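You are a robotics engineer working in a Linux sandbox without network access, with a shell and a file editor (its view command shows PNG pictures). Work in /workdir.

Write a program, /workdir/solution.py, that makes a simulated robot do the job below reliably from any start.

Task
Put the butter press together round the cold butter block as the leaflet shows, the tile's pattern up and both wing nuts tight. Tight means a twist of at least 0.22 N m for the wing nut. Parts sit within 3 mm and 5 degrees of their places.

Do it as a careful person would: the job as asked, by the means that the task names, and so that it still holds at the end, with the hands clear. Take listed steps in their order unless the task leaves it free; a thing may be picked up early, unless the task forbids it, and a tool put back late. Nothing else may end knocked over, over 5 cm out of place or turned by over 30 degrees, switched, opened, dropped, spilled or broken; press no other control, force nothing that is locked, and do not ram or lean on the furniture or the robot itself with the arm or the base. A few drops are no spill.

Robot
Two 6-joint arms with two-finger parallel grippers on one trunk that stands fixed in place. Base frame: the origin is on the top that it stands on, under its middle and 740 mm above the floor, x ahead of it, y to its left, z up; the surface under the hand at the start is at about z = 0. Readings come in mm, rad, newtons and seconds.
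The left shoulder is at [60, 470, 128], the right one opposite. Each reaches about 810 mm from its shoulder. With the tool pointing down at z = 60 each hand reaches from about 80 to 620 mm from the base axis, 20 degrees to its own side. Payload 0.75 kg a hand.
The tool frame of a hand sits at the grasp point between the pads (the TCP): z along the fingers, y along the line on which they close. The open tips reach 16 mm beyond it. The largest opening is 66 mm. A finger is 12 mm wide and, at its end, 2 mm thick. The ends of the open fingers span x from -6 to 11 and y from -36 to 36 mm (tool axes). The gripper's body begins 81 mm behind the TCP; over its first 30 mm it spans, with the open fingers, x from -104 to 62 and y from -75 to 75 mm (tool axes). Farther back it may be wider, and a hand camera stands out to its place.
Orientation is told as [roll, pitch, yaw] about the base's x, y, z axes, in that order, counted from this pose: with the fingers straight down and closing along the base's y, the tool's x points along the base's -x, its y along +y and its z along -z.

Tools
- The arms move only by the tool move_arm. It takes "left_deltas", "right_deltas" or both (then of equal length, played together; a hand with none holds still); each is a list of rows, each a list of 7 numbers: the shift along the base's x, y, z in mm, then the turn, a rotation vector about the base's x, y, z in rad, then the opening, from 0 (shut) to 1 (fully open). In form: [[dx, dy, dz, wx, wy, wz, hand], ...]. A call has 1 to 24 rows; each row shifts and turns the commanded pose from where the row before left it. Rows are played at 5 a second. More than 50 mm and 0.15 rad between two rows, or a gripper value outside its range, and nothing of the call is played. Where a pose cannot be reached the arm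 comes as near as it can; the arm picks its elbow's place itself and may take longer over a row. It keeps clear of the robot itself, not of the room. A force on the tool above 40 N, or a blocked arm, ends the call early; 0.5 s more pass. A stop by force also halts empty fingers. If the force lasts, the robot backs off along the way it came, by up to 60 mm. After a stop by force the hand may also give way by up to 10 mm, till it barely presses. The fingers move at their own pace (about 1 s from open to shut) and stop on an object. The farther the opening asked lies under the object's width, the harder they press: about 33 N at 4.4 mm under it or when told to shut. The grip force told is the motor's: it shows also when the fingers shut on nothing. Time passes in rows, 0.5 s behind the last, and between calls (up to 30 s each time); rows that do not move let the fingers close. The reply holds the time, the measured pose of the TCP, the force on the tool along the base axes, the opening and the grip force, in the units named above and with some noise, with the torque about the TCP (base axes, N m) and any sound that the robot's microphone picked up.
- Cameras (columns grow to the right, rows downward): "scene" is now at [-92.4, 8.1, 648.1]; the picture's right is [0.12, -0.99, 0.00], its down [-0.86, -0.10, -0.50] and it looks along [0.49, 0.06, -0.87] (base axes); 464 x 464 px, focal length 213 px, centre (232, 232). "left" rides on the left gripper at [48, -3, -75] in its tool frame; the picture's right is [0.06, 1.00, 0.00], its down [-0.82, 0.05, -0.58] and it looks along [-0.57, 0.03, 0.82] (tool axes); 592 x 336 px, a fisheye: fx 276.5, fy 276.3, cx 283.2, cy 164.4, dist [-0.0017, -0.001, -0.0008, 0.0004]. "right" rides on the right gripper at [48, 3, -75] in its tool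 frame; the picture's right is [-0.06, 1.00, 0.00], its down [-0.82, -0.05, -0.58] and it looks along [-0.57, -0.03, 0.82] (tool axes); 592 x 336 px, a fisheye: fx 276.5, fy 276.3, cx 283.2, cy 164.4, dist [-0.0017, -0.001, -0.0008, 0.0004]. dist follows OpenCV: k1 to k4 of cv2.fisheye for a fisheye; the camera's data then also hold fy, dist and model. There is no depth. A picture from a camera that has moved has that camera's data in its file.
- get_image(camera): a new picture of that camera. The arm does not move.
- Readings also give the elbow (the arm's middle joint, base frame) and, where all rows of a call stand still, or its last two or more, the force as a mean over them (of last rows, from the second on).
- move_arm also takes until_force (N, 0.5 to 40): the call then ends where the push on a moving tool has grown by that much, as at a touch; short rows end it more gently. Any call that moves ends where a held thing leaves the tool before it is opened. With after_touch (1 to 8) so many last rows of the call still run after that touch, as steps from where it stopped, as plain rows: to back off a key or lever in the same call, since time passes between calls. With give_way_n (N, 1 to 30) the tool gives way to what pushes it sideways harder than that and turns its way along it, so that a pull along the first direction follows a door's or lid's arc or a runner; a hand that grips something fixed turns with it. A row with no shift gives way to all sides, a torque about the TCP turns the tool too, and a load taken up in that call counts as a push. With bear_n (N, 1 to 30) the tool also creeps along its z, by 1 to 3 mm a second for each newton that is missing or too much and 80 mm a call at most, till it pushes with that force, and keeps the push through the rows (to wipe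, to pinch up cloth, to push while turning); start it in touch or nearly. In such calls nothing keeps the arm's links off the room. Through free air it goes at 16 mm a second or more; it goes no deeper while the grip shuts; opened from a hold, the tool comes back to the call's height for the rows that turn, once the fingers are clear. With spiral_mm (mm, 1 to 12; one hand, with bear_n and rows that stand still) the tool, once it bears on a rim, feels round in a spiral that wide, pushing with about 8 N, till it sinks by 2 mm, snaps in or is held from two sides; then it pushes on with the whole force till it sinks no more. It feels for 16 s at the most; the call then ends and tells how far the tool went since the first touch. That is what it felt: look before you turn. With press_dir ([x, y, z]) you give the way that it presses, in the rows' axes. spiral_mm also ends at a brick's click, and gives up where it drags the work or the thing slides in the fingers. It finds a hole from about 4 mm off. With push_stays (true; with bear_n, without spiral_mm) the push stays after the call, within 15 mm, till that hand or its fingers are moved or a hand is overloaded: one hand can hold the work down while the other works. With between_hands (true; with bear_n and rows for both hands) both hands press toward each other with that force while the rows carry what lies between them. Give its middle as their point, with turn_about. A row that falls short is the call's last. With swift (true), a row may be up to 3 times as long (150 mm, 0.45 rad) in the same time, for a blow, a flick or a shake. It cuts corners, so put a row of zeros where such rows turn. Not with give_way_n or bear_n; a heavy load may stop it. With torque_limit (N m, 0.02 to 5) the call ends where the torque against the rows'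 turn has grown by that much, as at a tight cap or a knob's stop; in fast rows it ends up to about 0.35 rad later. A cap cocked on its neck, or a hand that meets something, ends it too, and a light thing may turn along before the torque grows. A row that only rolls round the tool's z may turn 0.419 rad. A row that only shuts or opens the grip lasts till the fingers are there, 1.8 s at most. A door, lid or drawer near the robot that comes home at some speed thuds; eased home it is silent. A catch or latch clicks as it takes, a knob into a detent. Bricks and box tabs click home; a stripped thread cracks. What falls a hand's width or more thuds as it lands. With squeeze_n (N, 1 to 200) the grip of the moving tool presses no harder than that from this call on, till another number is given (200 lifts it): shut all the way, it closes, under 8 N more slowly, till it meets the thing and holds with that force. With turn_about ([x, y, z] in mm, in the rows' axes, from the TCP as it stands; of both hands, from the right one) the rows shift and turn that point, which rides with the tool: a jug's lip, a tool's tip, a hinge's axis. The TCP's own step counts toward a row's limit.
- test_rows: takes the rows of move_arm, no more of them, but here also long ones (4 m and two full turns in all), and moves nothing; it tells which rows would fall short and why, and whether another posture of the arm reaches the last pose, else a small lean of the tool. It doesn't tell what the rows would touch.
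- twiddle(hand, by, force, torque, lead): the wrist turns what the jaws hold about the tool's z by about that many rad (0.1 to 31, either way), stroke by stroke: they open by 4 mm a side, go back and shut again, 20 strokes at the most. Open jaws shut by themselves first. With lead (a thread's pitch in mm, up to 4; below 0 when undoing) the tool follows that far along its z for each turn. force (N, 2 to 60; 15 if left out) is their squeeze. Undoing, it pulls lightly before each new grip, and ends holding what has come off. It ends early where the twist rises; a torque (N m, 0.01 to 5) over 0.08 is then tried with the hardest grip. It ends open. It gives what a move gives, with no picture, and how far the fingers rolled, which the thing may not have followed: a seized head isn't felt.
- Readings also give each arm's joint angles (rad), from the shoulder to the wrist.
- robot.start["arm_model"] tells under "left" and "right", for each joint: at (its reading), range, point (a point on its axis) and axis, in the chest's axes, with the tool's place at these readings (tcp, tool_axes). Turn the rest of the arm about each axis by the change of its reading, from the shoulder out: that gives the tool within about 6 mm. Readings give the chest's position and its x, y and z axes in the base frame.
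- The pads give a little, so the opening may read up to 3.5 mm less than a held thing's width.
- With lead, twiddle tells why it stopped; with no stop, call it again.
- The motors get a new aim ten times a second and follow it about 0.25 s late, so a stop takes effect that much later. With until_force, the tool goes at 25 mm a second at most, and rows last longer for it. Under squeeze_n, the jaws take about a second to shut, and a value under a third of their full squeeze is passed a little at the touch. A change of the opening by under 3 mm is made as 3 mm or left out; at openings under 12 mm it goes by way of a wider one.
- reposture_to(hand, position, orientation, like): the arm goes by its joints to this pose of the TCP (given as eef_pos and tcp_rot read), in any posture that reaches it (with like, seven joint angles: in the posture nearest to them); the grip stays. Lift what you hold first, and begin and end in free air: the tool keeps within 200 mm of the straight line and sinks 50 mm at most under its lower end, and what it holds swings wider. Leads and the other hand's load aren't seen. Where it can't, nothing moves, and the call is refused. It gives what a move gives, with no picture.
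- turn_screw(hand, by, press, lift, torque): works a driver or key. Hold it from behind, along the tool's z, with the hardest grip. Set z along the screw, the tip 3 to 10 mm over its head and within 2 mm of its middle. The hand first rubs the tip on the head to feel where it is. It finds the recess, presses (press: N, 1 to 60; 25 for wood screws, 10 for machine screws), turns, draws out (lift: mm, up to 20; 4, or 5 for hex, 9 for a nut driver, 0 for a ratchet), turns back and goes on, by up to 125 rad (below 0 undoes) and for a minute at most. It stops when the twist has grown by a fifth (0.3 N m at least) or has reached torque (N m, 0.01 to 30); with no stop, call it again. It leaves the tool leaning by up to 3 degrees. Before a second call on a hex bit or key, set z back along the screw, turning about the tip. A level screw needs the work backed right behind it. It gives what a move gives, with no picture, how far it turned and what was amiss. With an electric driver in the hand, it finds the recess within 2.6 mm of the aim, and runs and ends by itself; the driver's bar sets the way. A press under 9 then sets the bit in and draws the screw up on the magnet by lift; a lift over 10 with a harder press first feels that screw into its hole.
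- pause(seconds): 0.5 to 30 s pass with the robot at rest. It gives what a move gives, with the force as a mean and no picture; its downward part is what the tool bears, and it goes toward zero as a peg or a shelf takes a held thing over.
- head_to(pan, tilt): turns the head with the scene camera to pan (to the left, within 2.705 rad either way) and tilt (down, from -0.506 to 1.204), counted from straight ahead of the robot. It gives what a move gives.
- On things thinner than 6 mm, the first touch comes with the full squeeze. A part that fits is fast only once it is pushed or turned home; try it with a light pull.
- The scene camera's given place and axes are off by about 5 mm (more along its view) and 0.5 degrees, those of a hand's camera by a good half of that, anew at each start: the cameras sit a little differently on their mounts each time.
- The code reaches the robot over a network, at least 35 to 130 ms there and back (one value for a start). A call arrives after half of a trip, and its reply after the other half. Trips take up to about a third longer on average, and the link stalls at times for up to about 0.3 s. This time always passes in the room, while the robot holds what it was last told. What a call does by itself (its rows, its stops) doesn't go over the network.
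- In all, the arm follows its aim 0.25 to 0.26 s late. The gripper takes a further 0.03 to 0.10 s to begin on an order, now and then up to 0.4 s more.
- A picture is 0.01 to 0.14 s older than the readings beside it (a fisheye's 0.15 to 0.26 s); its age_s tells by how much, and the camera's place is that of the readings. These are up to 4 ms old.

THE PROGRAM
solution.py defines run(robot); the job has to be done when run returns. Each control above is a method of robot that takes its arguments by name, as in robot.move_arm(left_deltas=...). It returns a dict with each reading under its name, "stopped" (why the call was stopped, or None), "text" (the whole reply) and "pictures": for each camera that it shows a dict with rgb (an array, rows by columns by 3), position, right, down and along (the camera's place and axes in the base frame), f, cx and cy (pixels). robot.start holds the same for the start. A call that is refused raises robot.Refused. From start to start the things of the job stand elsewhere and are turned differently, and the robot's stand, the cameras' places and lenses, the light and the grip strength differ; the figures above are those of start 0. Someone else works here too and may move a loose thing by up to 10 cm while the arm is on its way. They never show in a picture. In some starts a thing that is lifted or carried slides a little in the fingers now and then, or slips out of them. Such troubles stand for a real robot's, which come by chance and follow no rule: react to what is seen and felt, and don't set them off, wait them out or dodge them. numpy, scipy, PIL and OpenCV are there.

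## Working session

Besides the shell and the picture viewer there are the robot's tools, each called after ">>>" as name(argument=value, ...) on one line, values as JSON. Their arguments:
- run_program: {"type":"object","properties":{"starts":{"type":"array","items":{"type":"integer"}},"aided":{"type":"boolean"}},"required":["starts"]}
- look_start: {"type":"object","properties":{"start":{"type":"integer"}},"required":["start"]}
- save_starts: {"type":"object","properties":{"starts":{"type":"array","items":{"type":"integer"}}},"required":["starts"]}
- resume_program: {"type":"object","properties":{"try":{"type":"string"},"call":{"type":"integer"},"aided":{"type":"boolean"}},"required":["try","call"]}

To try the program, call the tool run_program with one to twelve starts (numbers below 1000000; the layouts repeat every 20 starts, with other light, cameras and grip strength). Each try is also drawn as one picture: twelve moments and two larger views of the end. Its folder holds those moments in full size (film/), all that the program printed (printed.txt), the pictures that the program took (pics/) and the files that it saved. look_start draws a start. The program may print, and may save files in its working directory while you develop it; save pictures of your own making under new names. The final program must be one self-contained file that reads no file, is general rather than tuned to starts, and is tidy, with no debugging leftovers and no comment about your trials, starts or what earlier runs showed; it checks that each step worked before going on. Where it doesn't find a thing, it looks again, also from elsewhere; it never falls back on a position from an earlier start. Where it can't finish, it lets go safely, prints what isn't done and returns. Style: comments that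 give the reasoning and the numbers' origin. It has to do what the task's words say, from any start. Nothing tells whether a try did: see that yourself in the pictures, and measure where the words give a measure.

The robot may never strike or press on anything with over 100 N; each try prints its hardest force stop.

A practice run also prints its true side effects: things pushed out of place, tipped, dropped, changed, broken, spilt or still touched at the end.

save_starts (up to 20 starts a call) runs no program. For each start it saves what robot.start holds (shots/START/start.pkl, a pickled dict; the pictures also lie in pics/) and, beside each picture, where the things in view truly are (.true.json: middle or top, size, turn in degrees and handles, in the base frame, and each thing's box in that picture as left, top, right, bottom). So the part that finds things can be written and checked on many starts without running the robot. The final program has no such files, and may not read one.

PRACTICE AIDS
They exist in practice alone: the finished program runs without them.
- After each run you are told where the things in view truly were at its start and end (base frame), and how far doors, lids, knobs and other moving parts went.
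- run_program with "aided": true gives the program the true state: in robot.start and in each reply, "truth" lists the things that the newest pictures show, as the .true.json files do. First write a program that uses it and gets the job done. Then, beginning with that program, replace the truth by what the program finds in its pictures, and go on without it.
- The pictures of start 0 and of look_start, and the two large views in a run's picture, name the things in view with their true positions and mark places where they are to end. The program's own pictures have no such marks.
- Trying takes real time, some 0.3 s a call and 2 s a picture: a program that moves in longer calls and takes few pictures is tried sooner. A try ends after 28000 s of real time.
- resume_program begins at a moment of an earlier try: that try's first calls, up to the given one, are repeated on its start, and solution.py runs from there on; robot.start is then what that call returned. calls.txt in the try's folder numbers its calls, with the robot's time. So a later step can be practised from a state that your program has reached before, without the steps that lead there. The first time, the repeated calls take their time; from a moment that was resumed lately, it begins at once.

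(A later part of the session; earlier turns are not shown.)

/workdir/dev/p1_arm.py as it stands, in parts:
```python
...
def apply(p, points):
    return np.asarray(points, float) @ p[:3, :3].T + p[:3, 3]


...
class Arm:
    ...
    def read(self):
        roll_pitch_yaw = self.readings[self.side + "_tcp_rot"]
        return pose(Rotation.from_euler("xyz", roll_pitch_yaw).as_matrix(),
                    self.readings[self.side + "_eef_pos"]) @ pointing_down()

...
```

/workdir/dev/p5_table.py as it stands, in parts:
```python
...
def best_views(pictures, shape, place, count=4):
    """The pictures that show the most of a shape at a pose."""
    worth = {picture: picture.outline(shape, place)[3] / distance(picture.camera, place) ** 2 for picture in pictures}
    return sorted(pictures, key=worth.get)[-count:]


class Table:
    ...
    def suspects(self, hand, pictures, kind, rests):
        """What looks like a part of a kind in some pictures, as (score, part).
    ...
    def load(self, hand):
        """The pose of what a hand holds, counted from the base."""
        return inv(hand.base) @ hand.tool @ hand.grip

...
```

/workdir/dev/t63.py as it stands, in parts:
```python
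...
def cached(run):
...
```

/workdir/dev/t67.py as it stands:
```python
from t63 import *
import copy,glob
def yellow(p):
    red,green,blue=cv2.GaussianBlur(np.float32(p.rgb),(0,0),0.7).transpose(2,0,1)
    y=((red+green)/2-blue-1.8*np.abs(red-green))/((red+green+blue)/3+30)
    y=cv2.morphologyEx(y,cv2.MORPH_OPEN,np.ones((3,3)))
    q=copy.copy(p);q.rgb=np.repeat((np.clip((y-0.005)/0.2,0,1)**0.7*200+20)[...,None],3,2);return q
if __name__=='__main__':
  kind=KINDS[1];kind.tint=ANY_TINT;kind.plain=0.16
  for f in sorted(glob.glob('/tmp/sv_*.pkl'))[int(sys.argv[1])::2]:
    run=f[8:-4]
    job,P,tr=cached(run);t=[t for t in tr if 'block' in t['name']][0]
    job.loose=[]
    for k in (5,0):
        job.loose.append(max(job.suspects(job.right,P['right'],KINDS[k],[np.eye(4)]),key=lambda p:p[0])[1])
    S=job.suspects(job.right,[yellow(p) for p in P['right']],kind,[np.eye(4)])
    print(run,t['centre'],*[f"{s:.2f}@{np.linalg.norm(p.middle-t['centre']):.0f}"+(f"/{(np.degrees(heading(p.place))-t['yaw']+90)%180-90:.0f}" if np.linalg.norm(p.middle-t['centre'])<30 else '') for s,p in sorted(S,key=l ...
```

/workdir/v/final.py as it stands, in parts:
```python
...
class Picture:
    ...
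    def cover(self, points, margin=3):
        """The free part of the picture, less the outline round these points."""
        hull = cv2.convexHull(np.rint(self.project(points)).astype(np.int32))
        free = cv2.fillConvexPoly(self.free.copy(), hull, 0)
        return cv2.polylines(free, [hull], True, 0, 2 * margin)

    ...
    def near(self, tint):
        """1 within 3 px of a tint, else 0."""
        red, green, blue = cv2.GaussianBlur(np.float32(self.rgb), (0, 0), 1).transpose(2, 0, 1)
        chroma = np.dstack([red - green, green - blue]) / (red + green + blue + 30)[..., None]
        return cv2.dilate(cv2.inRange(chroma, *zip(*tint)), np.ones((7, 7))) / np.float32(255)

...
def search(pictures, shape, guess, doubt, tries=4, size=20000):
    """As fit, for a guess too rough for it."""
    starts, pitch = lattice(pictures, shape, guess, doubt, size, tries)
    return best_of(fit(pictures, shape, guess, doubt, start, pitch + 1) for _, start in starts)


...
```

```bash
cd /workdir/dev; cat p1_arm.py; cat head.txt; cat t63.py; cat t69.py t70.py; ls /tmp/sv_*.pkl /tmp/near.pkl | wc -l
```

```text
from collections import namedtuple
from dataclasses import dataclass
from functools import lru_cache
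from itertools import product

import cv2
import numpy as np
from scipy.optimize import least_squares
from scipy.spatial import KDTree
from scipy.spatial.transform import Rotation
np.set_printoptions(precision=2, suppress=True, linewidth=170)  # DEV
def mm(p): return (six(p) * [1e3, 1e3, 1e3, 1, 1, 1]).round(1)  # DEV
def log(*a): print(*[round(float(x), 2) if isinstance(x, (float, np.floating)) else x for x in a])  # DEV
class DEV: draw = save = truth = butter = staticmethod(lambda *a: None)  # DEV


class Mishap(Exception):
    """A step did not go as planned. It may be tried again."""


class Slip(Mishap):
    """The robot has felt something leave its fingers."""


# ---------------------------------------------------------------------------
# Poses: 4 x 4 matrices, in mm and rad
# ---------------------------------------------------------------------------


def pose(rotation=np.eye(3), place=(0, 0, 0)):
    result = np.eye(4)
    result[:3, :3], result[:3, 3] = rotation, place
    return result


def shift(x=0, y=0, z=0):
    return pose(place=(x, y, z))


def turn(x=0, y=0, z=0):
    """The turn by a rotation vector."""
    return pose(cv2.Rodrigues(np.array([x, y, z], float))[0])


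def nudge(step):
    """The pose for six numbers: a rotation vector and a shift."""
    return shift(*step[3:]) @ turn(*step[:3])


def six(p):
    """The inverse of nudge."""
    return np.r_[Rotation.from_matrix(p[:3, :3]).as_rotvec(), p[:3, 3]]


def inv(p):
    return pose(p[:3, :3].T, -p[:3, :3].T @ p[:3, 3])


def apply(p, points):
    return np.asarray(points, float) @ p[:3, :3].T + p[:3, 3]


def heading(p):
    return np.arctan2(p[1, 0], p[0, 0])


def flat(p):
    """A pose, set level on the table."""
    return shift(*p[:2, 3]) @ turn(z=heading(p))


def slope(p):
    """The angle between a pose's z and the vertical."""
    return np.arccos(np.clip(p[2, 2], -1, 1))


def distance(a, b):
    return np.linalg.norm(a[:3, 3] - b[:3, 3])


def between(a, b, share):
    step = six(inv(a) @ b)
    return a @ nudge(share * step)


def ring(count, span=2 * np.pi):
    """Turns about z, spread evenly."""
    return [turn(z=span * i / count) for i in range(count)]


def pointing_down(yaw=0, lean=0):
    """The tool's turn when it faces along yaw, its fingers leaning ahead."""
    return turn(z=yaw) @ turn(y=np.pi - lean)


# ---------------------------------------------------------------------------
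# The arms
# ---------------------------------------------------------------------------

# Link lengths and joint ranges as in robot.start["arm_model"]. Here the
# shoulder and elbow angles count from the upright and the straight arm.
UPPER_ARM, FOREARM, WRIST_TO_TCP = 305.9, 300.0, 200.0
JOINT_LOW = np.array([-3.0, -1.55, 0.22, -2.0, 0.25, -2.98])
JOINT_HIGH = np.array([3.0, 1.38, 2.85, 2.0, 2.12, 2.98])
FULL_OPENING = 66.0
# A joint stays where it is while its command is within about 0.01 rad (the
# shoulder) or 0.006 rad (the others). These steps cross that band both ways.
TAKE_UP = np.array([0.020, 0.030, 0.016, 0.020, 0.020, 0.025])


class Arm:
    """One arm. Poses given to it and by it are true ones, as far as its joint
    offsets are known; `aim` is the command, in the robot's own terms."""

    def __init__(self, robot, side, readings):
        self.robot, self.side, self.readings = robot, side, readings
        model = robot.start["arm_model"][side]
        self.shoulder = np.add(model["point"][1], robot.start["chest position"])
        self.offsets = np.zeros(6)
        self.aim = self.sent = self.read()
        self.opening = FULL_OPENING

    def forward(self, q):
        upper = turn(z=q[0]) @ turn(y=q[1])
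        fore = upper @ turn(y=q[2])
        tool = fore @ turn(z=q[3]) @ turn(y=q[4]) @ turn(z=q[5])
        tool[:3, 3] = (self.shoulder + UPPER_ARM * upper[:3, 2]
                       + FOREARM * fore[:3, 2] + WRIST_TO_TCP * tool[:3, 2])
        return tool

    def stretch(self, tool):
        """The distance from the shoulder to the wrist."""
        return np.linalg.norm(apply(tool, (0, 0, -WRIST_TO_TCP)) - self.shoulder)

    def joints(self, tool):
        """Joint angles for a pose; out of reach, those of the straight arm."""
        x, y, z = apply(tool, (0, 0, -WRIST_TO_TCP)) - self.shoulder
        cosine = (x * x + y * y + z * z - UPPER_ARM ** 2 - FOREARM ** 2) / (2 * UPPER_ARM * FOREARM)
        elbow = np.arccos(np.clip(cosine, -1, 1))
        swing = np.arctan2(y, x)
        lift = np.arctan2(np.hypot(x, y), z) - np.arctan2(
            FOREARM * np.sin(elbow), UPPER_ARM + FOREARM * np.cos(elbow))
        wrist = (turn(z=swing) @ turn(y=lift + elbow))[:3, :3].T @ tool[:3, :3]
        return np.array([swing, lift, elbow, np.arctan2(wrist[1, 2], wrist[0, 2]),
                         np.arccos(np.clip(wrist[2, 2], -1, 1)), np.arctan2(wrist[2, 1], -wrist[2, 0])])

    def reaches(self, tool):
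        q = self.joints(tool) - self.offsets
        return bool(np.all(q > JOINT_LOW) and np.all(q < JOINT_HIGH))

    def read(self):
        roll_pitch_yaw = self.readings[self.side + "_tcp_rot"]
        return pose(Rotation.from_euler("xyz", roll_pitch_yaw).as_matrix(),
                    self.readings[self.side + "_eef_pos"]) @ pointing_down()

    def true(self, read):
        return self.forward(self.joints(read) + self.offsets)

    def command(self, tool):
        return self.forward(self.joints(tool) - self.offsets)

    @property
    def tool(self):
        return self.true(self.read())

    @property
    def wrist(self):
        return self.joints(self.tool)[5]

    @property
    def width(self):
        return self.readings[self.side + "_gripper_width"]

    @property
    def force(self):
        return np.array(self.readings[self.side + "_wrist_force"])

    @property
    def twist(self):
        """The torque against a clockwise turn, seen from above."""
        return self.readings[self.side + "_torque"][2]

    def send(self, steps, opening, **options):
        """Plays rows of six numbers. Tells whether a torque limit ended them;
        any other stop is a mishap."""
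        if opening is not None:
            self.opening = float(np.clip(opening, 0, FULL_OPENING))
        for first in range(0, len(steps), 24):
            rows = [[*map(float, step), self.opening / FULL_OPENING] for step in steps[first:first + 24]]
            try:
                self.readings.update(self.robot.move_arm(**{self.side + "_deltas": rows}, **options))
            except self.robot.Refused as refusal:
                self.readings["stopped"] = str(refusal)
            for row in rows:
                self.sent = turn(*row[3:6]) @ self.sent
            stopped = self.readings["stopped"] or ""
            if stopped or "out of reach" in self.readings["text"]:
                # Either way the robot's command is no longer the one sent.
                short, self.aim, self.sent = distance(self.aim, self.read()), self.read(), self.read()
                log("  !", self.robot.n, stopped[:90], short)
                if "torque grew" in stopped:
                    return True
                if stopped or short > 25:
                    raise (Slip if "left the tool" in stopped else Mishap)(stopped or "a place is out of reach")
                break
        return False

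    def play(self, aims, opening=None, still=0, pace=40.0, **options):
        """Runs through commanded poses, at most `pace` mm a row, and then
        stands still for some rows."""
        steps = []
        for aim in aims:
            spin = six(aim @ inv(self.aim))[:3]
            count = int(max(distance(aim, self.aim) / pace, np.linalg.norm(spin) / 0.14)) + 1
            steps += [np.r_[aim[:3, 3] - self.aim[:3, 3], spin] / count] * count
            self.aim = aim
        return self.send(steps + [np.zeros(6)] * still, opening, **options)

    def roll(self, angle, pace, opening=None, sink=0.0, still=0, **options):
        """Turns the last joint alone, at most `pace` rad a row."""
        count = int(abs(angle) / pace) + 1
        self.aim = shift(z=-sink) @ self.aim @ turn(z=angle)
        steps = [np.r_[0, 0, -sink, angle * self.sent[:3, 2]] / count] * count
        return self.send(steps + [np.zeros(6)] * still, opening, **options)

    def swing(self, start, goal):
        """Poses from one to another with all joints moving evenly, which
        stays within reach and within the joints' ranges."""
        a, b = self.joints(start), self.joints(goal)
        count = int(np.max(np.abs(b - a) / [0.06, 0.06, 0.08, 0.12, 0.12, 0.12])) + 1
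        return [self.forward(a + (b - a) * (i + 1) / count) for i in range(count)]
"""Puts a butter press together round a cold butter block.

The order is the leaflet's: the tile with its pattern up, the butter, two long
boards, two end boards, four pegs, the plunger bar, two collars, two wing nuts.

The arms' readings are off by up to 25 mm, and the parts have about 1 mm of play.
So all is done by the hand cameras, which fit the parts' edges:

1. A look round calibrates both arms and finds the base and the parts.
2. The base is slid to where both hands can point down at all of it.
3. Each part is inspected, turned upright if need be, and taken. Over its seat
   it is measured against the base, set lightly on the rim, and wiggled in.
   It counts as done once it is seen in its seat.
4. The nuts are screwed down in half turns, and tightened turn about.

A step that goes wrong raises a Mishap. The hands then free themselves, look
again for the base and for what is lost, and the step is done anew.
"""

"""caches the survey pictures of a run"""
from aid import *
import io,contextlib,pickle
class Got(BaseException): pass
def survey(run):
    r=harness.Replay(run);job=begin(r);DEV.draw=staticmethod(lambda *a:None);P={}
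    old=Table.find_parts
    def fp(self,hand,pictures): P[hand.side]=pictures
    Table.find_parts=fp
    with contextlib.redirect_stdout(io.StringIO()): job.survey()
    Table.find_parts=old
    return job,P,r.truths
def cached(run):
    f=f'/tmp/sv_{run}.pkl'
    class Pk(pickle.Pickler):
        def persistent_id(s,o):
            if isinstance(o,harness.Replay): return 'robot'
            for i,k in enumerate(KINDS):
                if o is k: return str(i)
    class U(pickle.Unpickler):
        def persistent_load(s,i): return None if i=='robot' else KINDS[int(i)]
    if not os.path.exists(f):
        x=survey(run)
        with open(f,'wb') as o: Pk(o).dump(x)
    return U(open(f,'rb')).load()
if __name__=='__main__':
    for run in sys.argv[1:]:
        try: cached(run)
        except BaseException as e: print(run,'no',repr(e)[:50])
"""collects the butter's near looks of the 043 runs"""
from t67 import *
import p5_table,p6_job,inspect as I
DEV.draw=DEV.save=staticmethod(lambda *a:None)
S=search;C=[]
def hook(pictures,shape,guess,*a,**k):
    f=S(pictures,shape,guess,*a,**k);who=I.stack()[1].function
    if shape is BUTTER and who in('inspect','grasp'):
        t=[t for t in r.truths if 'block' in t['name']][0];far=np.linalg.norm(apply(guess,shape.middle)-t['centre'])
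        ps=[copy.copy(p) for p in pictures]
        for p in ps: del p.hand
        C.append((run,who,far<25,ps,guess,a))
    return f
p5_table.search=p6_job.search=hook
for d in sorted(glob.glob('/workdir/runs/043_*')):
    run=d.split('/')[-1]
    cp=dict(l.split() for l in open(f'/workdir/runs/{run}/cp.txt'))
    r=harness.Replay(run,int(cp.get('2',260)));job=harness.restore(run,'1',r,KINDS);T.robot=r;r.n=int(cp['1'])
    for i in range(r.n+1):
        if isinstance(r.log[i][2],dict): harness.note(r,r.log[i][2])
    try:
        with contextlib.redirect_stdout(io.StringIO()): job.persist(job.fit_part,KINDS[1],KINDS[1].seats[0])
    except (harness.End,Mishap) as e: pass
pickle.dump(C,open('/tmp/near.pkl','wb'));print(len(C))
from t67 import *
import dv
C=pickle.load(open('/tmp/near.pkl','rb'))
ims=[];lab=[]
for i,(run,who,true,ps,guess,a) in enumerate(C):
    if who=='inspect' and not true:
        ys=[yellow(p) for p in ps];f=search(ys,BUTTER,guess,*a)
        if f.score>0.4 and sum(l.startswith(run[9:]) for l in lab)<8:
            for p,y in zip(ps,ys):
                for q in (p,y): ims.append(cv2.resize(dv.show(q,[(BUTTER,f.place)],1),None,fx=.7,fy=.7,interpolation=cv2.INTER_AREA));lab.append(f'{run[9:]} {f.score:.2f}')
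dv.tile(ims[:20],4,lab[:20])
35
```

```bash
cd /workdir/dev; cat > t71.py <<'EOF'
from t67 import *
def yel(p):
    red,green,blue=cv2.GaussianBlur(np.float32(p.rgb),(0,0),0.7).transpose(2,0,1)
    return ((red+green)/2-blue-1.8*np.abs(red-green))/((red+green+blue)/3+30),(red+green+blue)/3
def stats(ps,place):
    Y=[];B=[]
    for p in ps:
        y,b=yel(p);m=(p.free>0)&(p.cover(apply(place,BUTTER.points),0 or 1)==0)
        m=cv2.erode(np.uint8(m),np.ones((5,5)))>0
        Y.append(y[m]);B.append(b[m])
    Y=np.concatenate(Y);B=np.concatenate(B)
    if len(Y)<10: return np.zeros(5),np.zeros(2)
    return np.percentile(Y,[10,25,50,75,92]),np.percentile(B,[10,50])
if __name__=='__main__':
  C=pickle.load(open('/tmp/near.pkl','rb'))
  for run,who,true,ps,guess,a in sorted(C,key=lambda c:(c[2],c[1])):
    f=search(ps,BUTTER,guess,*a);g=search([yellow(p) for p in ps],BUTTER,guess,*a)
    y,b=stats(ps,g.place)
    print(run[9:],who[:4],int(true),f"{f.score:.2f} {g.score:.2f}",y.round(2),b.round())
EOF
python3 t71.py
```

```text
103 gras 0 0.38 0.41 [-0.   -0.   -0.    0.    0.02] [120. 255.]
103 gras 0 0.64 0.58 [-0.    0.01  0.02  0.02  0.03] [123. 250.]
103 gras 0 0.32 0.43 [-0.    0.    0.02  0.02  0.03] [186. 252.]
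110 gras 0 0.40 0.36 [-0.3  -0.28 -0.25 -0.22 -0.18] [ 89. 108.]
110 gras 0 0.30 0.25 [-0.28 -0.26 -0.22 -0.2  -0.17] [ 90. 106.]
110 gras 0 0.60 0.35 [-0.3  -0.28 -0.25 -0.22 -0.16] [ 78. 104.]
117 gras 0 0.47 0.20 [-0.17 -0.14 -0.06  0.    0.05] [23. 39.]
117 gras 0 0.74 0.49 [-0.14 -0.05  0.05  0.06  0.07] [116. 206.]
117 gras 0 0.70 0.50 [-0.18 -0.04  0.06  0.08  0.09] [105. 185.]
117 gras 0 0.78 0.49 [-0.14 -0.03  0.06  0.09  0.12] [122. 222.]
117 gras 0 0.68 0.51 [-0.18 -0.06  0.08  0.12  0.14] [113. 202.]
103 insp 0 0.27 0.23 [-0.08 -0.06 -0.04 -0.02  0.02] [22. 37.]
103 insp 0 0.17 0.24 [-0.13 -0.1   0.    0.01  0.02] [60. 98.]
103 insp 0 0.51 0.49 [-0.   -0.   -0.    0.01  0.02] [155. 254.]
103 insp 0 0.48 0.52 [-0.   -0.    0.    0.01  0.02] [143. 254.]
103 insp 0 0.46 0.48 [-0.   -0.    0.01  0.02  0.02] [150. 254.]
103 insp 0 0.44 0.44 [-0.   -0.    0.    0.01  0.02] [198. 254.]
103 insp 0 0.41 0.40 [-0.   -0.   -0.    0.01  0.02] [144. 254.]
110 insp 0 0.17 0.12 [-0.18 -0.15 -0.09 -0.01 -0.  ] [107. 118.]
110 insp 0 0.60 0.63 [-0.07 -0.05 -0.02  0.01  0.06] [48. 60.]
110 insp 0 0.65 0.56 [-0.07 -0.05 -0.03  0.    0.08] [47. 61.]
110 insp 0 0.39 0.31 [-0.26 -0.24 -0.21 -0.18  0.02] [107. 124.]
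110 insp 0 0.56 0.38 [-0.27 -0.25 -0.23 -0.2  -0.18] [103. 117.]
110 insp 0 0.35 0.29 [-0.26 -0.24 -0.21 -0.15  0.03] [116. 131.]
117 insp 0 0.08 0.05 [-0.02 -0.01 -0.01 -0.    0.01] [204. 213.]
117 insp 0 0.45 0.12 [-0.19 -0.18 -0.15 -0.12  0.01] [41. 70.]
117 insp 0 0.52 0.09 [-0.19 -0.18 -0.15 -0.12  0.01] [39. 68.]
117 insp 0 0.35 0.43 [-0.15 -0.02  0.08  0.11  0.16] [115. 218.]
117 insp 0 0.47 0.40 [-0.14  0.04  0.08  0.11  0.14] [121. 225.]
117 insp 0 0.50 0.45 [0.03 0.06 0.07 0.11 0.16] [180. 231.]
117 insp 0 0.55 0.43 [-0.08  0.06  0.09  0.11  0.14] [160. 228.]
119 insp 0 0.09 0.15 [-0.01 -0.    0.    0.16  0.2 ] [181. 213.]
101 gras 1 0.79 0.76 [0.24 0.26 0.28 0.29 0.3 ] [188. 205.]
105 gras 1 0.71 0.83 [0.18 0.24 0.3  0.33 0.34] [192. 215.]
107 gras 1 0.87 0.81 [0.08 0.12 0.13 0.14 0.23] [200. 230.]
108 gras 1 0.87 0.72 [0.21 0.23 0.24 0.25 0.26] [137. 160.]
109 gras 1 0.76 0.92 [0.22 0.23 0.24 0.25 0.26] [154. 168.]
109 gras 1 0.82 0.92 [0.22 0.23 0.24 0.25 0.25] [166. 187.]
114 gras 1 0.74 0.93 [0.1  0.15 0.18 0.21 0.24] [186. 207.]
116 gras 1 0.60 0.92 [0.04 0.06 0.11 0.15 0.19] [238. 245.]
118 gras 1 0.81 0.86 [0.07 0.11 0.16 0.2  0.22] [191. 210.]
118 gras 1 0.82 0.75 [0.03 0.08 0.16 0.21 0.24] [225. 239.]
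119 gras 1 0.79 0.94 [0.15 0.19 0.22 0.23 0.24] [217. 222.]
101 insp 1 0.61 0.58 [0.03 0.18 0.2  0.29 0.3 ] [196. 215.]
105 insp 1 0.61 0.72 [0.07 0.1  0.14 0.17 0.21] [229. 240.]
107 insp 1 0.76 0.63 [0.1  0.12 0.13 0.14 0.19] [196. 225.]
108 insp 1 0.74 0.57 [0.17 0.18 0.18 0.19 0.22] [168. 189.]
109 insp 1 0.73 0.60 [0.21 0.22 0.22 0.23 0.24] [198. 211.]
109 insp 1 0.63 0.62 [0.16 0.17 0.2  0.23 0.26] [205. 213.]
114 insp 1 0.66 0.76 [0.1  0.11 0.12 0.14 0.16] [226. 235.]
116 insp 1 0.58 0.69 [0.08 0.08 0.11 0.13 0.16] [230. 240.]
118 insp 1 0.65 0.68 [0.12 0.13 0.15 0.16 0.17] [220. 228.]
118 insp 1 0.67 0.66 [0.11 0.12 0.13 0.16 0.18] [218. 225.]
118 insp 1 0.67 0.59 [0.11 0.14 0.17 0.19 0.21] [179. 223.]
119 insp 1 0.57 0.66 [0.08 0.12 0.19 0.23 0.24] [219. 236.]
119 insp 1 0.56 0.55 [0.19 0.2  0.21 0.23 0.24] [230. 235.]
```

```bash
cd /workdir/dev; cat > t72.py <<'EOF'
from t71 import *
kind=KINDS[1];kind.tint=ANY_TINT;kind.plain=0.16
for f in sorted(glob.glob('/tmp/sv_*.pkl'))[int(sys.argv[1])::2]:
    run=f[8:-4]
    job,P,tr=cached(run);t=[t for t in tr if 'block' in t['name']][0]
    job.loose=[]
    for k in (5,0):
        job.loose.append(max(job.suspects(job.right,P['right'],KINDS[k],[np.eye(4)]),key=lambda p:p[0])[1])
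    S=job.suspects(job.right,[yellow(p) for p in P['right']],kind,[np.eye(4)])
    out=[]
    for s,p in sorted(S,key=lambda p:-p[0]):
        if s>0.25:
            y,b=stats(best_views(P['right'],BUTTER,p.place),p.place)
            out.append(f"{s:.2f}@{np.linalg.norm(p.middle-t['centre']):.0f} {y[[0,2,4]].round(2)} {b[0]:.0f}")
    print(run[9:],*out,sep=' | ')
EOF
(python3 t72.py 0 > /tmp/a0.txt &  python3 t72.py 1 > /tmp/a1.txt; wait); cat /tmp/a0.txt /tmp/a1.txt
```

```text
61 | 0.68@5 [-0.01  0.17  0.2 ] 215 | 0.44@16 [-0.01  0.14  0.19] 210 | 0.41@19 [-0.01  0.17  0.2 ] 178 | 0.41@50 [0.03 0.04 0.19] 168
64 | 0.55@9 [0.13 0.22 0.26] 189 | 0.44@389 [-0.    0.01  0.03] 27 | 0.42@465 [0.   0.01 0.03] 50 | 0.35@25 [0.01 0.16 0.25] 135
66 | 0.66@7 [0.08 0.12 0.17] 200 | 0.48@27 [0.01 0.11 0.13] 198 | 0.44@480 [-0.    0.01  0.02] 43 | 0.33@13 [0.07 0.12 0.19] 125
68 | 0.54@7 [0.19 0.21 0.25] 202 | 0.28@31 [-0.02  0.2   0.24] 82 | 0.26@31 [-0.2   0.2   0.26] 78 | 0.25@33 [-0.01  0.2   0.25] 81
70 | 0.72@3 [0.03 0.08 0.24] 222 | 0.51@12 [0.02 0.07 0.23] 216 | 0.46@572 [0.   0.02 0.04] 123 | 0.42@36 [0.02 0.05 0.21] 218
62 | 0.54@2 [0.19 0.21 0.22] 201 | 0.44@339 [0.   0.02 0.03] 48 | 0.40@54 [-0.24  0.01  0.05] 69 | 0.36@15 [0.03 0.2  0.22] 181
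72 | 0.61@7 [0.17 0.19 0.21] 199 | 0.47@54 [0.01 0.02 0.03] 150 | 0.40@515 [0.02 0.04 0.05] 107 | 0.39@37 [0.01 0.17 0.2 ] 159
74 | 0.59@2 [0.04 0.1  0.18] 217 | 0.48@25 [0.02 0.09 0.17] 217 | 0.41@50 [0.01 0.02 0.1 ] 198 | 0.41@18 [0.02 0.09 0.15] 212
78 | 0.57@4 [-0.04  0.01  0.14] 215 | 0.41@19 [-0.04  0.01  0.07] 201 | 0.40@14 [-0.04  0.01  0.13] 146 | 0.28@34 [-0.03  0.    0.11] 202
80 | 0.66@2 [0.03 0.12 0.21] 216 | 0.42@33 [0.01 0.1  0.16] 171 | 0.37@503 [0.   0.01 0.03] 46 | 0.35@533 [-0.02  0.02  0.13] 19
82 | 0.70@6 [0.12 0.14 0.18] 229 | 0.43@55 [-0.38  0.01  0.03] 98 | 0.41@22 [0.02 0.14 0.19] 179 | 0.40@20 [-0.36  0.13  0.17] 119
101 | 0.66@4 [0.05 0.27 0.29] 193 | 0.43@16 [0.02 0.19 0.29] 189 | 0.38@25 [0.02 0.21 0.29] 166 | 0.34@41 [0.02 0.13 0.29] 185
105 | 0.72@4 [0.08 0.15 0.25] 206 | 0.50@20 [0.06 0.13 0.19] 208 | 0.49@21 [0.06 0.14 0.22] 188 | 0.48@46 [0.03 0.07 0.16] 119
108 | 0.61@3 [0.17 0.18 0.2 ] 179 | 0.40@21 [-0.11  0.18  0.21] 95 | 0.37@16 [-0.29  0.18  0.21] 81 | 0.33@32 [-0.    0.18  0.21] 72
110 | 0.70@2 [0.02 0.03 0.13] 217 | 0.45@15 [0.01 0.03 0.12] 202 | 0.44@15 [0.   0.03 0.07] 222 | 0.26@33 [-0.08  0.02  0.07] 138
116 | 0.76@3 [0.07 0.09 0.21] 200 | 0.72@3 [0.07 0.09 0.21] 200 | 0.48@20 [0.   0.08 0.2 ] 200 | 0.30@37 [-0.01  0.07  0.18] 208
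118 | 0.63@3 [0.05 0.13 0.16] 211 | 0.45@441 [-0.    0.02  0.11] 36 | 0.39@13 [0.03 0.12 0.16] 136 | 0.34@28 [-0.02  0.11  0.18] 203
63 | 0.57@7 [0.08 0.13 0.21] 151 | 0.50@27 [0.01 0.12 0.2 ] 156 | 0.44@16 [0.07 0.13 0.2 ] 155 | 0.39@13 [0.01 0.11 0.21] 150
65 | 0.73@6 [0.18 0.23 0.29] 178 | 0.48@7 [0.17 0.24 0.29] 222 | 0.44@15 [0.15 0.23 0.29] 170
67 | 0.72@4 [0.09 0.13 0.15] 230 | 0.58@592 [0.06 0.11 0.19] 16 | 0.42@581 [0.02 0.09 0.18] 17 | 0.36@16 [-0.    0.12  0.15] 175
69 | 0.64@3 [0.04 0.11 0.2 ] 219 | 0.45@15 [0.03 0.1  0.21] 175 | 0.42@30 [0.02 0.06 0.2 ] 167 | 0.41@18 [0.03 0.1  0.18] 196
71 | 0.66@2 [0.08 0.14 0.23] 199 | 0.34@20 [-0.33  0.11  0.23] 133 | 0.32@31 [0.01 0.08 0.19] 174 | 0.32@508 [0.01 0.02 0.03] 194
65 | 0.68@6 [0.18 0.24 0.29] 177 | 0.64@5 [0.18 0.24 0.29] 177 | 0.42@9 [0.13 0.24 0.29] 183 | 0.26@31 [-0.32  0.07  0.28] 112
73 | 0.60@1 [0.1  0.13 0.19] 189 | 0.40@11 [0.1  0.13 0.2 ] 182 | 0.32@14 [-0.01  0.12  0.17] 186
75 | 0.75@4 [0.12 0.15 0.24] 174 | 0.51@13 [0.06 0.14 0.23] 168 | 0.38@16 [-0.27  0.15  0.23] 112 | 0.26@31 [-0.01  0.13  0.19] 170
79 | 0.69@2 [0.15 0.17 0.25] 190 | 0.45@16 [0.04 0.17 0.25] 172 | 0.39@18 [-0.02  0.17  0.24] 184 | 0.30@53 [-0.03 -0.01  0.14] 183
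81 | 0.67@4 [0.04 0.2  0.25] 223 | 0.50@18 [0.03 0.19 0.25] 171 | 0.41@25 [0.02 0.19 0.24] 225 | 0.34@40 [0.01 0.18 0.24] 166
83 | 0.63@7 [0.1  0.2  0.24] 164 | 0.48@8 [0.09 0.2  0.24] 168 | 0.45@29 [0.03 0.2  0.24] 161 | 0.44@53 [0.01 0.02 0.1 ] 191
103 | 0.43@7 [-0.   -0.    0.26] 218 | 0.36@587 [-0.    0.01  0.02] 70 | 0.36@611 [-0.    0.01  0.03] 54 | 0.33@8 [-0.   -0.    0.26] 216
107 | 0.58@4 [0.09 0.1  0.17] 177 | 0.41@16 [0.05 0.1  0.16] 137 | 0.39@31 [0.01 0.09 0.13] 147 | 0.33@17 [-0.21  0.1   0.13] 107
109 | 0.64@2 [0.19 0.2  0.26] 171 | 0.33@28 [0.   0.19 0.25] 154 | 0.28@33 [-0.02  0.16  0.25] 120 | 0.26@54 [-0.    0.01  0.03] 146
114 | 0.69@1 [0.1  0.13 0.21] 191 | 0.48@13 [0.1  0.13 0.21] 181 | 0.45@15 [0.02 0.12 0.21] 192 | 0.31@29 [-0.    0.1   0.17] 178
117 | 0.62@5 [-0.    0.07  0.16] 169 | 0.41@20 [-0.    0.06  0.15] 192 | 0.41@18 [-0.    0.07  0.15] 189 | 0.38@566 [-0.    0.01  0.02] 79
119 | 0.65@2 [0.16 0.19 0.24] 179 | 0.37@20 [0.   0.18 0.24] 170 | 0.30@53 [-0.01  0.    0.16] 194
```

```bash
cd /workdir; grep -n "sits" runs/043_start117/out.txt | head; for s in 108 109 116 119; do echo "--- $s"; awk '/== wing nut/{p=1} /== screw/{p=0} p' runs/043_start$s/out.txt | grep -v "^   \| hover\| press\| held\| ->" | cut -c1-170 | head -42; done
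```

```text
37: sits 0.82 0.95 [ 4.7 -4.3 -3.1 -0.9 -0.3  0.1] T[2,5,-0|z32 y-16 t0]
50: sits 0.59 0.94 [129.4  47.8   7.9  -1.4  -4.5   3.9] T[85,215,45|z17 y146 t0]
51: sits 0.48 1.0 [-1.8  4.4  3.4  4.5  0.4  3.1] T[92,218,44|z17 y146 t0]
--- 108
== wing nut [-100.    0.] call 604 t 1180.0
 seen 0.65 [ 1.  3. -0.] slope 1.57 T[-3,2,-2|z17 y83 t90]
 grips inf 9.73 44.0 True
 near 0.64 [-0.18  0.42  0.58]
 shut 0.0 [ 1.7  2.3 -0.3  0.5  0.2  1.3] [-5.1 -0.9 -0.5]
Trouble: the fingers did not close on the wing nut.
== wing nut [-100.    0.] call 623 t 1223.6
 seen 0.29 [-14.  -4. -10.] slope 0.09 T[6,1,-15|z21 y48 t0]
Trouble: the wing nut is not where it was.
== wing nut [-100.    0.] call 632 t 1247.1
 suspect wing nut 0.75 0.73 [ 403. -349.   19.] 0.03 T[-2,2,-2|z21 y48 t0]
 seen 0.68 [ 1.  0. -0.] slope 0.01 T[-2,2,-3|z21 y48 t0]
 seen 0.69 [ 0.  0. -0.] slope 0.02 T[-1,2,-3|z21 y48 t0]
 grips 1.48 inf 0 False
 near 0.57 [-0.11 -0.25  0.76]
 shut 16.7 [-3.5 -4.6 -1.7 -0.6  1.  -0.6] [1.2 0.3 5.3]
 sits 0.65 1.0 [ 9.5  6.4 27.7  0.6 -0.4  0.5] T[-2,1,0|z138 y77 t0]
== wing nut [100.   0.] call 675 t 1335.9
 seen 0.67 [-2. -3. -2.] slope 1.62 T[-3,2,-2|z17 y44 t90]
 grips inf 10.14 12.0 False
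 near 0.68 [ 0.81  1.26 -0.6 ]
 shut 13.0 [ 0.6 -1.  -6.5  0.7  1.   0.2] [ 1.3 -0.4  4.8]
 in hand 0.79 [-16.3 116.1 -67.1  -0.3  -1.8   0.2]
 lay 10.87 [ 340. -260.    8.] slope 1.59 lean -0.6
 seen 0.69 [-2. -3. -2.] slope 1.57 T[-2,2,-2|z17 y24 t90]
 grips inf 11.98 44.0 True
 near 0.65 [-0.02  0.98  0.32]
 shut 0.0 [-5.2  0.6  0.5  0.6  0.7  1. ] [-0.6 -0.2  0.5]
Trouble: the fingers did not close on the wing nut.
== wing nut [100.   0.] call 715 t 1425.6
 seen 0.42 [-13.  16.  -2.] slope 0.01 T[-0,2,-8|z21 y-2 t0]
Trouble: the wing nut is not where it was.
== wing nut [100.   0.] call 724 t 1447.3
 suspect wing nut 0.7 0.69 [ 322. -248.   19.] 0.03 T[-3,1,-2|z21 y-2 t0]
 seen 0.69 [ 1.  0. -1.] slope 0.0 T[-2,1,-3|z21 y-2 t0]
 seen 0.68 [0. 0. 0.] slope 0.01 T[-2,1,-2|z21 y-2 t0]
 grips 0.99 inf 0 False
 near 0.69 [-0.64  0.09  0.52]
 shut 16.7 [-0.6  2.2  5.3  0.2  0.5 -0.2] [1.5 0.6 4.5]
 sits 0.72 1.0 [-8.8  6.3 -1.6  1.5 -0.1 -0.7] T[-1,2,-2|z138 y76 t0]
--- 109
== wing nut [-100.    0.] call 1053 t 2037.1
 seen 0.66 [-1.  2. -2.] slope 1.62 T[3,2,-0|z17 y-65 t90]
 grips inf 6.7 44.0 True
 near 0.67 [ 0.5  -0.81  0.45]
 shut 42.6 [-13.9   0.5  -9.7  -0.4   3.7  -0.7] [2.  0.8 1.4]
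 in hand 0.65 [ -51.4 -112.9   27.9    1.2    1.6    0.6]
 lay 3.51 [ 340. -260.    8.] slope 0.38 lean -0.72
 seen 0.62 [ 4. -3. -3.] slope 0.03 T[2,2,-1|z21 y-105 t0]
 grips 0.14 inf 0 False
 near 0.64 [ 0.24  0.6  -0.22]
 shut 17.0 [-4.1 -0.3 -7.8  0.1  0.3 -0.2] [ 0.6 -1.8  3.5]
 sits 0.75 1.0 [-15.3   8.6 -10.5   0.7   0.5   0.4] T[-1,3,-2|z138 y-108 t0]
== wing nut [100.   0.] call 1103 t 2143.7
 seen 0.61 [ 1. -0.  3.] slope 2.07 T[2,1,1|z8 y116 t117]
 grips inf 10.19 44.0 False
 near 0.66 [ 0.05 -0.19  0.08]
 shut 18.6 [-0.8 -4.8  2.4  0.3  0.4 -8.2] [-4.4 -0.7 12.1]
Trouble: the fingers did not close on the wing nut.
== wing nut [100.   0.] call 1120 t 2184.9
 seen 0.36 [ 4.  8. -4.] slope 0.31 T[2,-3,-4|z9 y160 t90]
Trouble: the wing nut is not where it was.
== wing nut [100.   0.] call 1131 t 2214.3
 suspect wing nut 0.72 0.46 [ 531. -391.   10.] 1.62 T[1,2,1|z9 y160 t90]
 seen 0.72 [ 2. -1. -0.] slope 1.56 T[2,1,1|z9 y160 t90]
 seen 0.67 [-0.  0. -1.] slope 1.54 T[2,1,-0|z9 y160 t90]
 grips inf 10.08 12.0 False
 near 0.74 [ 0.31 -0.26 -0.52]
 shut 14.1 [-2.6  2.3 -3.   0.2  0.1 -1.4] [-0.7 -0.4  5.9]
 in hand 0.69 [37.4 85.1 71.3 -2.7  2.1 -0.1]
 lay 10.89 [ 340. -260.    8.] slope 1.58 lean -0.64
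 seen 0.66 [-5.  2. -2.] slope 2.05 T[2,2,-1|z16 y-158 t117]
 grips inf 11.7 44.0 False
 near 0.62 [-0.64 -0.69 -0.15]
 shut 42.6 [  5.4  -2.  -13.6   0.7  -1.5  -2. ] [-0.4  1.5  2.7]
 in hand 0.74 [ 5.4 -1.6 26.5  0.2  0.4  0.2]
 lay 3.65 [ 340. -260.    8.] slope 0.35 lean -0.8
 seen 0.63 [-4.  4. -3.] slope 0.01 T[2,2,-2|z21 y44 t0]
 grips 0.22 inf 0 False
 near 0.61 [0.36 0.47 0.34]
 shut 17.0 [ 1.8  6.3  3.2 -0.6  1.2 -0.8] [1.2 1.2 2.7]
 sits 0.72 1.0 [-22.3   7.3 -13.1   0.1   1.1   1.4] T[1,2,-1|z138 y72 t0]
--- 116
== wing nut [-100.    0.] call 652 t 1338.5
 seen 0.63 [-1. -2.  1.] slope 2.09 T[-8,-8,1|z8 y-32 t121]
 grips inf 7.79 44.0 False
 near 0.69 [ 1.4  -0.02  0.74]
 shut 42.6 [ 4.3  9.4  1.9  3.6 -0.4 -5.4] [-2.3 -1.1  8.1]
 in hand 0.6 [-52.  -55.3 -17.9   0.7   0.8   0.8]
 lay 5.4 [ 340. -260.    8.] slope 0.41 lean 0.92
 seen 0.68 [ 3. -5. -3.] slope 0.02 T[-3,-4,-1|z21 y-131 t0]
 grips 0.01 inf 0 False
 near 0.62 [-0.73 -0.63  1.13]
 shut 16.8 [ 2.8 -0.2 -9.7  0.4  1.   0.1] [-1.4  0.   5. ]
 sits 0.71 1.0 [17.5  3.5 49.5  0.7  0.4 -0.2] T[3,1,-2|z138 y-96 t0]
== wing nut [100.   0.] call 699 t 1444.7
 seen 0.66 [ 0. -1. -2.] slope 1.59 T[-5,-8,1|z9 y-150 t90]
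 grips inf 4.32 44.0 False
 near 0.68 [ 0.34 -0.92  0.64]
 shut 28.0 [ 8.1 16.6 -4.4  2.9 -0.9 -7.5] [-1.4 -1.6 10. ]
Trouble: the fingers did not close on the wing nut.
== wing nut [100.   0.] call 717 t 1492.6
 seen 0.66 [-4. -3. -1.] slope 1.6 T[-5,-8,1|z9 y-151 t90]
 grips inf 10.27 12.0 False
 near 0.71 [-0.1  -0.34 -0.1 ]
 shut 12.8 [-2.  -5.8  1.1 -2.1  0.7 -1.1] [-1.8 -1.6  4.9]
 in hand 0.77 [-19.  -35.8 231.   -1.8   0.3  -0.2]
 lay 11.08 [ 340. -260.    8.] slope 1.56 lean -0.36
 seen 0.63 [ 1.  1. -1.] slope 1.57 T[-3,-5,0|z17 y-137 t90]
 grips inf 7.41 44.0 True
 near 0.69 [-0.73 -0.33 -0.06]
 shut 42.8 [  2.6 -10.7  -0.2  -0.2  -0.6  -0.2] [ 0.3 -0.1  1.3]
 in hand 0.68 [ 21.6  32.7 -18.5  -0.8   0.9   0.9]
 lay 0.34 [ 340. -260.    8.] slope 0.04 lean -0.76
 seen 0.7 [-0.  1. -1.] slope 0.0 T[-3,-4,-1|z21 y-44 t0]
 grips 0.61 inf 0 False
 near 0.69 [-0.22  0.55  0.86]
 shut 16.8 [ 2.4 -3.1 -0.7  0.1  0.3 -0.9] [ 1.3 -0.5  5.9]
 sits 0.71 1.0 [-19.2  13.9 -31.1   0.9   1.3  -0.1] T[3,-2,-2|z138 y79 t0]
--- 119
== wing nut [-100.    0.] call 595 t 1191.7
 seen 0.6 [ 1.  1. -3.] slope 1.66 T[0,3,-2|z17 y4 t90]
 grips inf 8.54 44.0 True
 near 0.65 [ 1.09 -0.36  0.19]
 shut 0.9 [ 4.5  5.1  1.6  1.  -1.1 -0. ] [-1.9 -0.1 -0.3]
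Trouble: the fingers did not close on the wing nut.
== wing nut [-100.    0.] call 616 t 1242.2
 seen 0.14 [ -4. -10.  -2.] slope 1.89 T[-3,-8,-4|z17 y4 t90]
Trouble: the wing nut is not where it was.
== wing nut [-100.    0.] call 626 t 1268.4
 suspect wing nut 0.68 0.64 [ 287. -281.   17.] 2.06 T[-1,2,1|z16 y23 t117]
 seen 0.68 [ 1.  0. -2.] slope 2.08 T[-0,2,-1|z16 y23 t117]
 seen 0.61 [0. 0. 0.] slope 2.02 T[0,2,-1|z16 y23 t117]
 grips inf 6.97 44.0 False
 near 0.68 [-0.72 -0.59 -1.34]
 shut 42.6 [-7.4 -1.2 -2.8  0.1 -0.3 -0.8] [-0.4  0.5  4.1]
 in hand 0.63 [ 16.   -5.9 -12.    0.    0.9  -0.3]
 lay 6.49 [ 340. -260.    8.] slope 0.52 lean 0.92
 seen 0.61 [ 5. -4. -4.] slope 0.01 T[0,2,-2|z21 y45 t0]
 grips 0.7 inf 0 False
 near 0.6 [ 0.01 -0.2   0.77]
 shut 16.8 [  4.3   2.6 -12.9  -0.6   2.5   1. ] [0.2 0.6 4.2]
 sits 0.69 1.0 [19.5 -2.5 -1.9  0.2 -2.3  1.5] T[-2,3,-3|z138 y81 t0]
== wing nut [100.   0.] call 688 t 1406.4
 seen 0.65 [ 1.  1. -1.] slope 2.03 T[-0,2,-1|z16 y-80 t117]
 grips inf 7.15 44.0 False
 near 0.62 [ 1.05 -0.55  0.24]
 shut 42.6 [-6.2  7.3  0.5 -0.1  1.6 -0.2] [-0.3 -1.4  4.6]
 in hand 0.68 [-11.8  -0.   11.6   0.    0.5  -1.1]
 lay 11.66 [ 340. -260.    8.] slope 1.58 lean 0.16
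 seen 0.65 [ 2.  4. -1.] slope 1.57 T[-0,2,-1|z17 y-134 t90]
 grips inf 9.67 44.0 True
 near 0.67 [-0.67 -0.46  0.08]
 shut 42.9 [-4.  -8.   1.3  0.2  1.9  0.3] [1.5 2.4 4.6]
 in hand 0.72 [ -1.6 -94.9  -4.4   1.3   1.3   1.7]
 lay 0.84 [ 340. -260.    8.] slope 0.1 lean -0.72
 seen 0.62 [ 0. -1. -2.] slope 0.03 T[-1,1,-2|z21 y-68 t0]
 grips 0.9 inf 0 False
 near 0.63 [ 0.8  -0.98  1.25]
 shut 16.8 [ -5.7  -4.8 -10.3  -1.9   0.6  -1.8] [1.5 0.  4.4]
 sits 0.68 1.0 [ -18.4  -11.9 -438.1    1.2   -0.2    0. ] T[-2,2,-2|z138 y-122 t0]
```

```bash
cd /workdir; cat > dev/ns.py <<'EOF'
import glob,re,sys,collections
R=collections.defaultdict(list)
for f in sorted(glob.glob('/workdir/runs/0[3-9]*_*/out.txt')):
    run=f.split('/')[-2]
    if int(run[:3])<int(sys.argv[1]): continue
    L=open(f).read().split('\n');kind=None
    for i,l in enumerate(L):
        if l.startswith('=='): kind=l
        if kind and 'wing nut' in kind and l.startswith(' shut'):
            g=[x for x in L[:i] if x.startswith(' grips')][-1].split();s=[x for x in L[:i] if x.startswith(' seen')][-1]
            t=re.search(r' t(\d+)\]',s);w=float(l.split()[1])
            if g[1]=='inf' and len(g)>4:
                v=re.findall(r'-?\d+\.?\d*',l)
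                R[(g[3],g[4],round(int(t.group(1))/10)*10 if t else None)].append(f"{run[1:3]}/{run[9:]}:{w:.0f}({v[4]},{v[5]},{v[6]})")
for k in sorted(R,key=str): print(k,len(R[k]),*R[k],'\n')
EOF
python3 dev/ns.py 39; grep -n "22, 0, 1" dev_old6/p3_parts.py
```

```text
('12.0', 'False', 80) 1 40/80:12(1.1,1.1,-0.9) 

('12.0', 'False', 90) 27 39/61:12(-1.3,0.5,0.1) 39/61:12(-0.2,0.5,-1.8) 39/61:12(-1.6,-0.3,-2.2) 39/61:12(1.,1.5,0.1) 39/63:12(-2.,1.2,-1.1) 39/64:12(1.,1.3,0.3) 39/70:13(-0.6,0.1,-0.3) 40/62:12(0.2,0.2,-1.2) 40/62:12(0.8,-0.5,-0.1) 40/72:12(0.5,0.4,-0.1) 40/74:12(0.3,0.5,-0.8) 40/75:12(0.8,0.5,-1.6) 40/78:12(3.,0.6,-6.7) 40/78:14(0.6,0.7,0.9) 40/80:12(1.1,1.5,0.1) 40/80:12(0.8,0.7,-0.9) 40/80:12(0.4,-0.,0.1) 40/81:12(-0.1,0.8,-0.9) 40/82:12(-0.4,-0.1,0.8) 40/82:13(0.,-3.8,-2.3) 43/101:12(0.1,0.1,-1.3) 43/101:12(0.1,0.7,-0.8) 43/108:13(0.7,1.,0.2) 43/109:14(0.2,0.1,-1.4) 43/114:12(-1.,1.8,-0.3) 43/116:13(-2.1,0.7,-1.1) 43/118:12(1.4,0.9,-6.6) 

('12.0', 'True', 90) 1 43/105:12(0.2,1.5,0.5) 

('44.0', 'False', 120) 21 39/68:43(-0.1,0.7,-0.1) 40/62:43(1.5,-0.4,-0.7) 40/72:42(0.7,-0.2,1.) 40/78:43(0.6,0.2,-1.2) 40/79:43(-0.2,0.2,0.2) 40/79:43(0.2,-0.,-0.4) 40/79:43(-0.7,-0.5,0.3) 40/79:43(-0.2,1.8,0.1) 40/79:43(-0.2,0.4,-0.4) 40/81:43(-0.7,-0.6,-0.) 40/81:43(0.,0.,-0.5) 40/82:43(-0.1,1.8,1.1) 40/83:42(0.8,-0.3,-0.9) 40/83:43(-0.4,-0.1,-0.4) 40/83:43(-0.8,-0.3,-0.3) 43/109:19(0.3,0.4,-8.2) 43/109:43(0.7,-1.5,-2.) 43/116:43(3.6,-0.4,-5.4) 43/118:43(-0.,0.8,0.5) 43/119:43(0.1,-0.3,-0.8) 43/119:43(-0.1,1.6,-0.2) 

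('44.0', 'False', 90) 5 39/63:42(-1.3,-0.3,-0.4) 39/71:43(0.7,-0.2,-0.9) 39/71:43(1.2,-0.8,-0.4) 43/116:28(2.9,-0.9,-7.5) 43/118:43(-0.1,0.7,0.5) 

('44.0', 'True', 120) 1 39/61:43(1.,0.1,1.7) 

('44.0', 'True', 90) 61 39/61:43(1.7,0.1,0.) 39/61:42(1.1,1.1,0.2) 39/61:43(1.6,0.9,0.8) 39/61:42(-1.7,-0.3,-0.3) 39/61:41(1.6,0.5,0.) 39/63:42(-1.1,0.4,0.9) 39/64:43(0.5,0.9,-0.8) 39/64:42(1.,-0.3,-0.1) 39/66:42(0.3,1.1,0.4) 39/66:42(0.5,-0.9,1.) 39/66:42(0.9,1.6,0.4) 39/67:43(1.2,-1.1,-0.1) 39/67:12(1.,-0.9,-2.) 39/67:0(1.6,-0.8,-2.) 39/67:12(1.3,-1.,-1.1) 39/67:43(1.3,2.,-0.9) 39/68:42(-0.2,0.7,1.) 39/68:42(0.7,0.8,2.) 39/68:42(0.5,3.1,-0.1) 39/68:42(-1.1,0.8,0.3) 39/68:42(0.4,-0.6,0.1) 39/68:42(0.1,-0.5,0.4) 39/70:42(-0.9,-0.7,0.6) 39/70:42(-0.7,0.,0.1) 39/70:43(-0.2,-0.1,1.7) 39/70:42(0.6,-0.5,0.5) 40/62:41(0.6,-0.8,2.3) 40/62:42(0.3,0.7,2.2) 40/65:43(0.3,-0.6,-1.5) 40/65:43(-1.9,0.4,1.6) 40/72:41(0.1,0.7,0.2) 40/74:41(-0.6,-1.1,-0.) 40/74:41(-0.8,0.6,-0.6) 40/75:41(0.1,0.8,0.6) 40/78:41(0.2,0.6,1.5) 40/78:41(-0.3,0.6,1.7) 40/78:43(0.9,-0.5,1.4) 40/79:14(2.,-0.6,0.6) 40/79:0(0.9,0.8,-0.2) 40/80:43(0.5,-0.5,1.2) 40/80:43(0.3,0.3,1.8) 40/81:41(-0.6,-0.2,-0.2) 40/81:43(1.6,-0.,1.5) 40/82:3(0.,-1.4,2.) 40/83:43(-1.7,4.9,-0.9) 40/83:43(0.9,0.8,-0.7) 43/101:42(1.3,-0.1,0.4) 43/101:42(1.3,-0.8,0.5) 43/105:40(0.4,-0.1,0.7) 43/105:42(0.9,0.4,1.8) 43/107:43(1.3,-1.9,-0.7) 43/107:43(1.3,-0.5,-1.3) 43/108:0(0.5,0.2,1.3) 43/108:0(0.6,0.7,1.) 43/109:43(-0.4,3.7,-0.7) 43/114:41(-0.2,0.8,0.5) 43/114:43(-0.9,-0.4,-0.5) 43/116:43(-0.2,-0.6,-0.2) 43/118:43(1.2,-0.9,1.) 43/119:1(1.,-1.1,-0.) 43/119:43(0.2,1.9,0.3) 

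190:         pinches=[[(-22, 0, 12), (22, 0, 12)], [(0, 0, 0), (0, 0, 12)]]),
```

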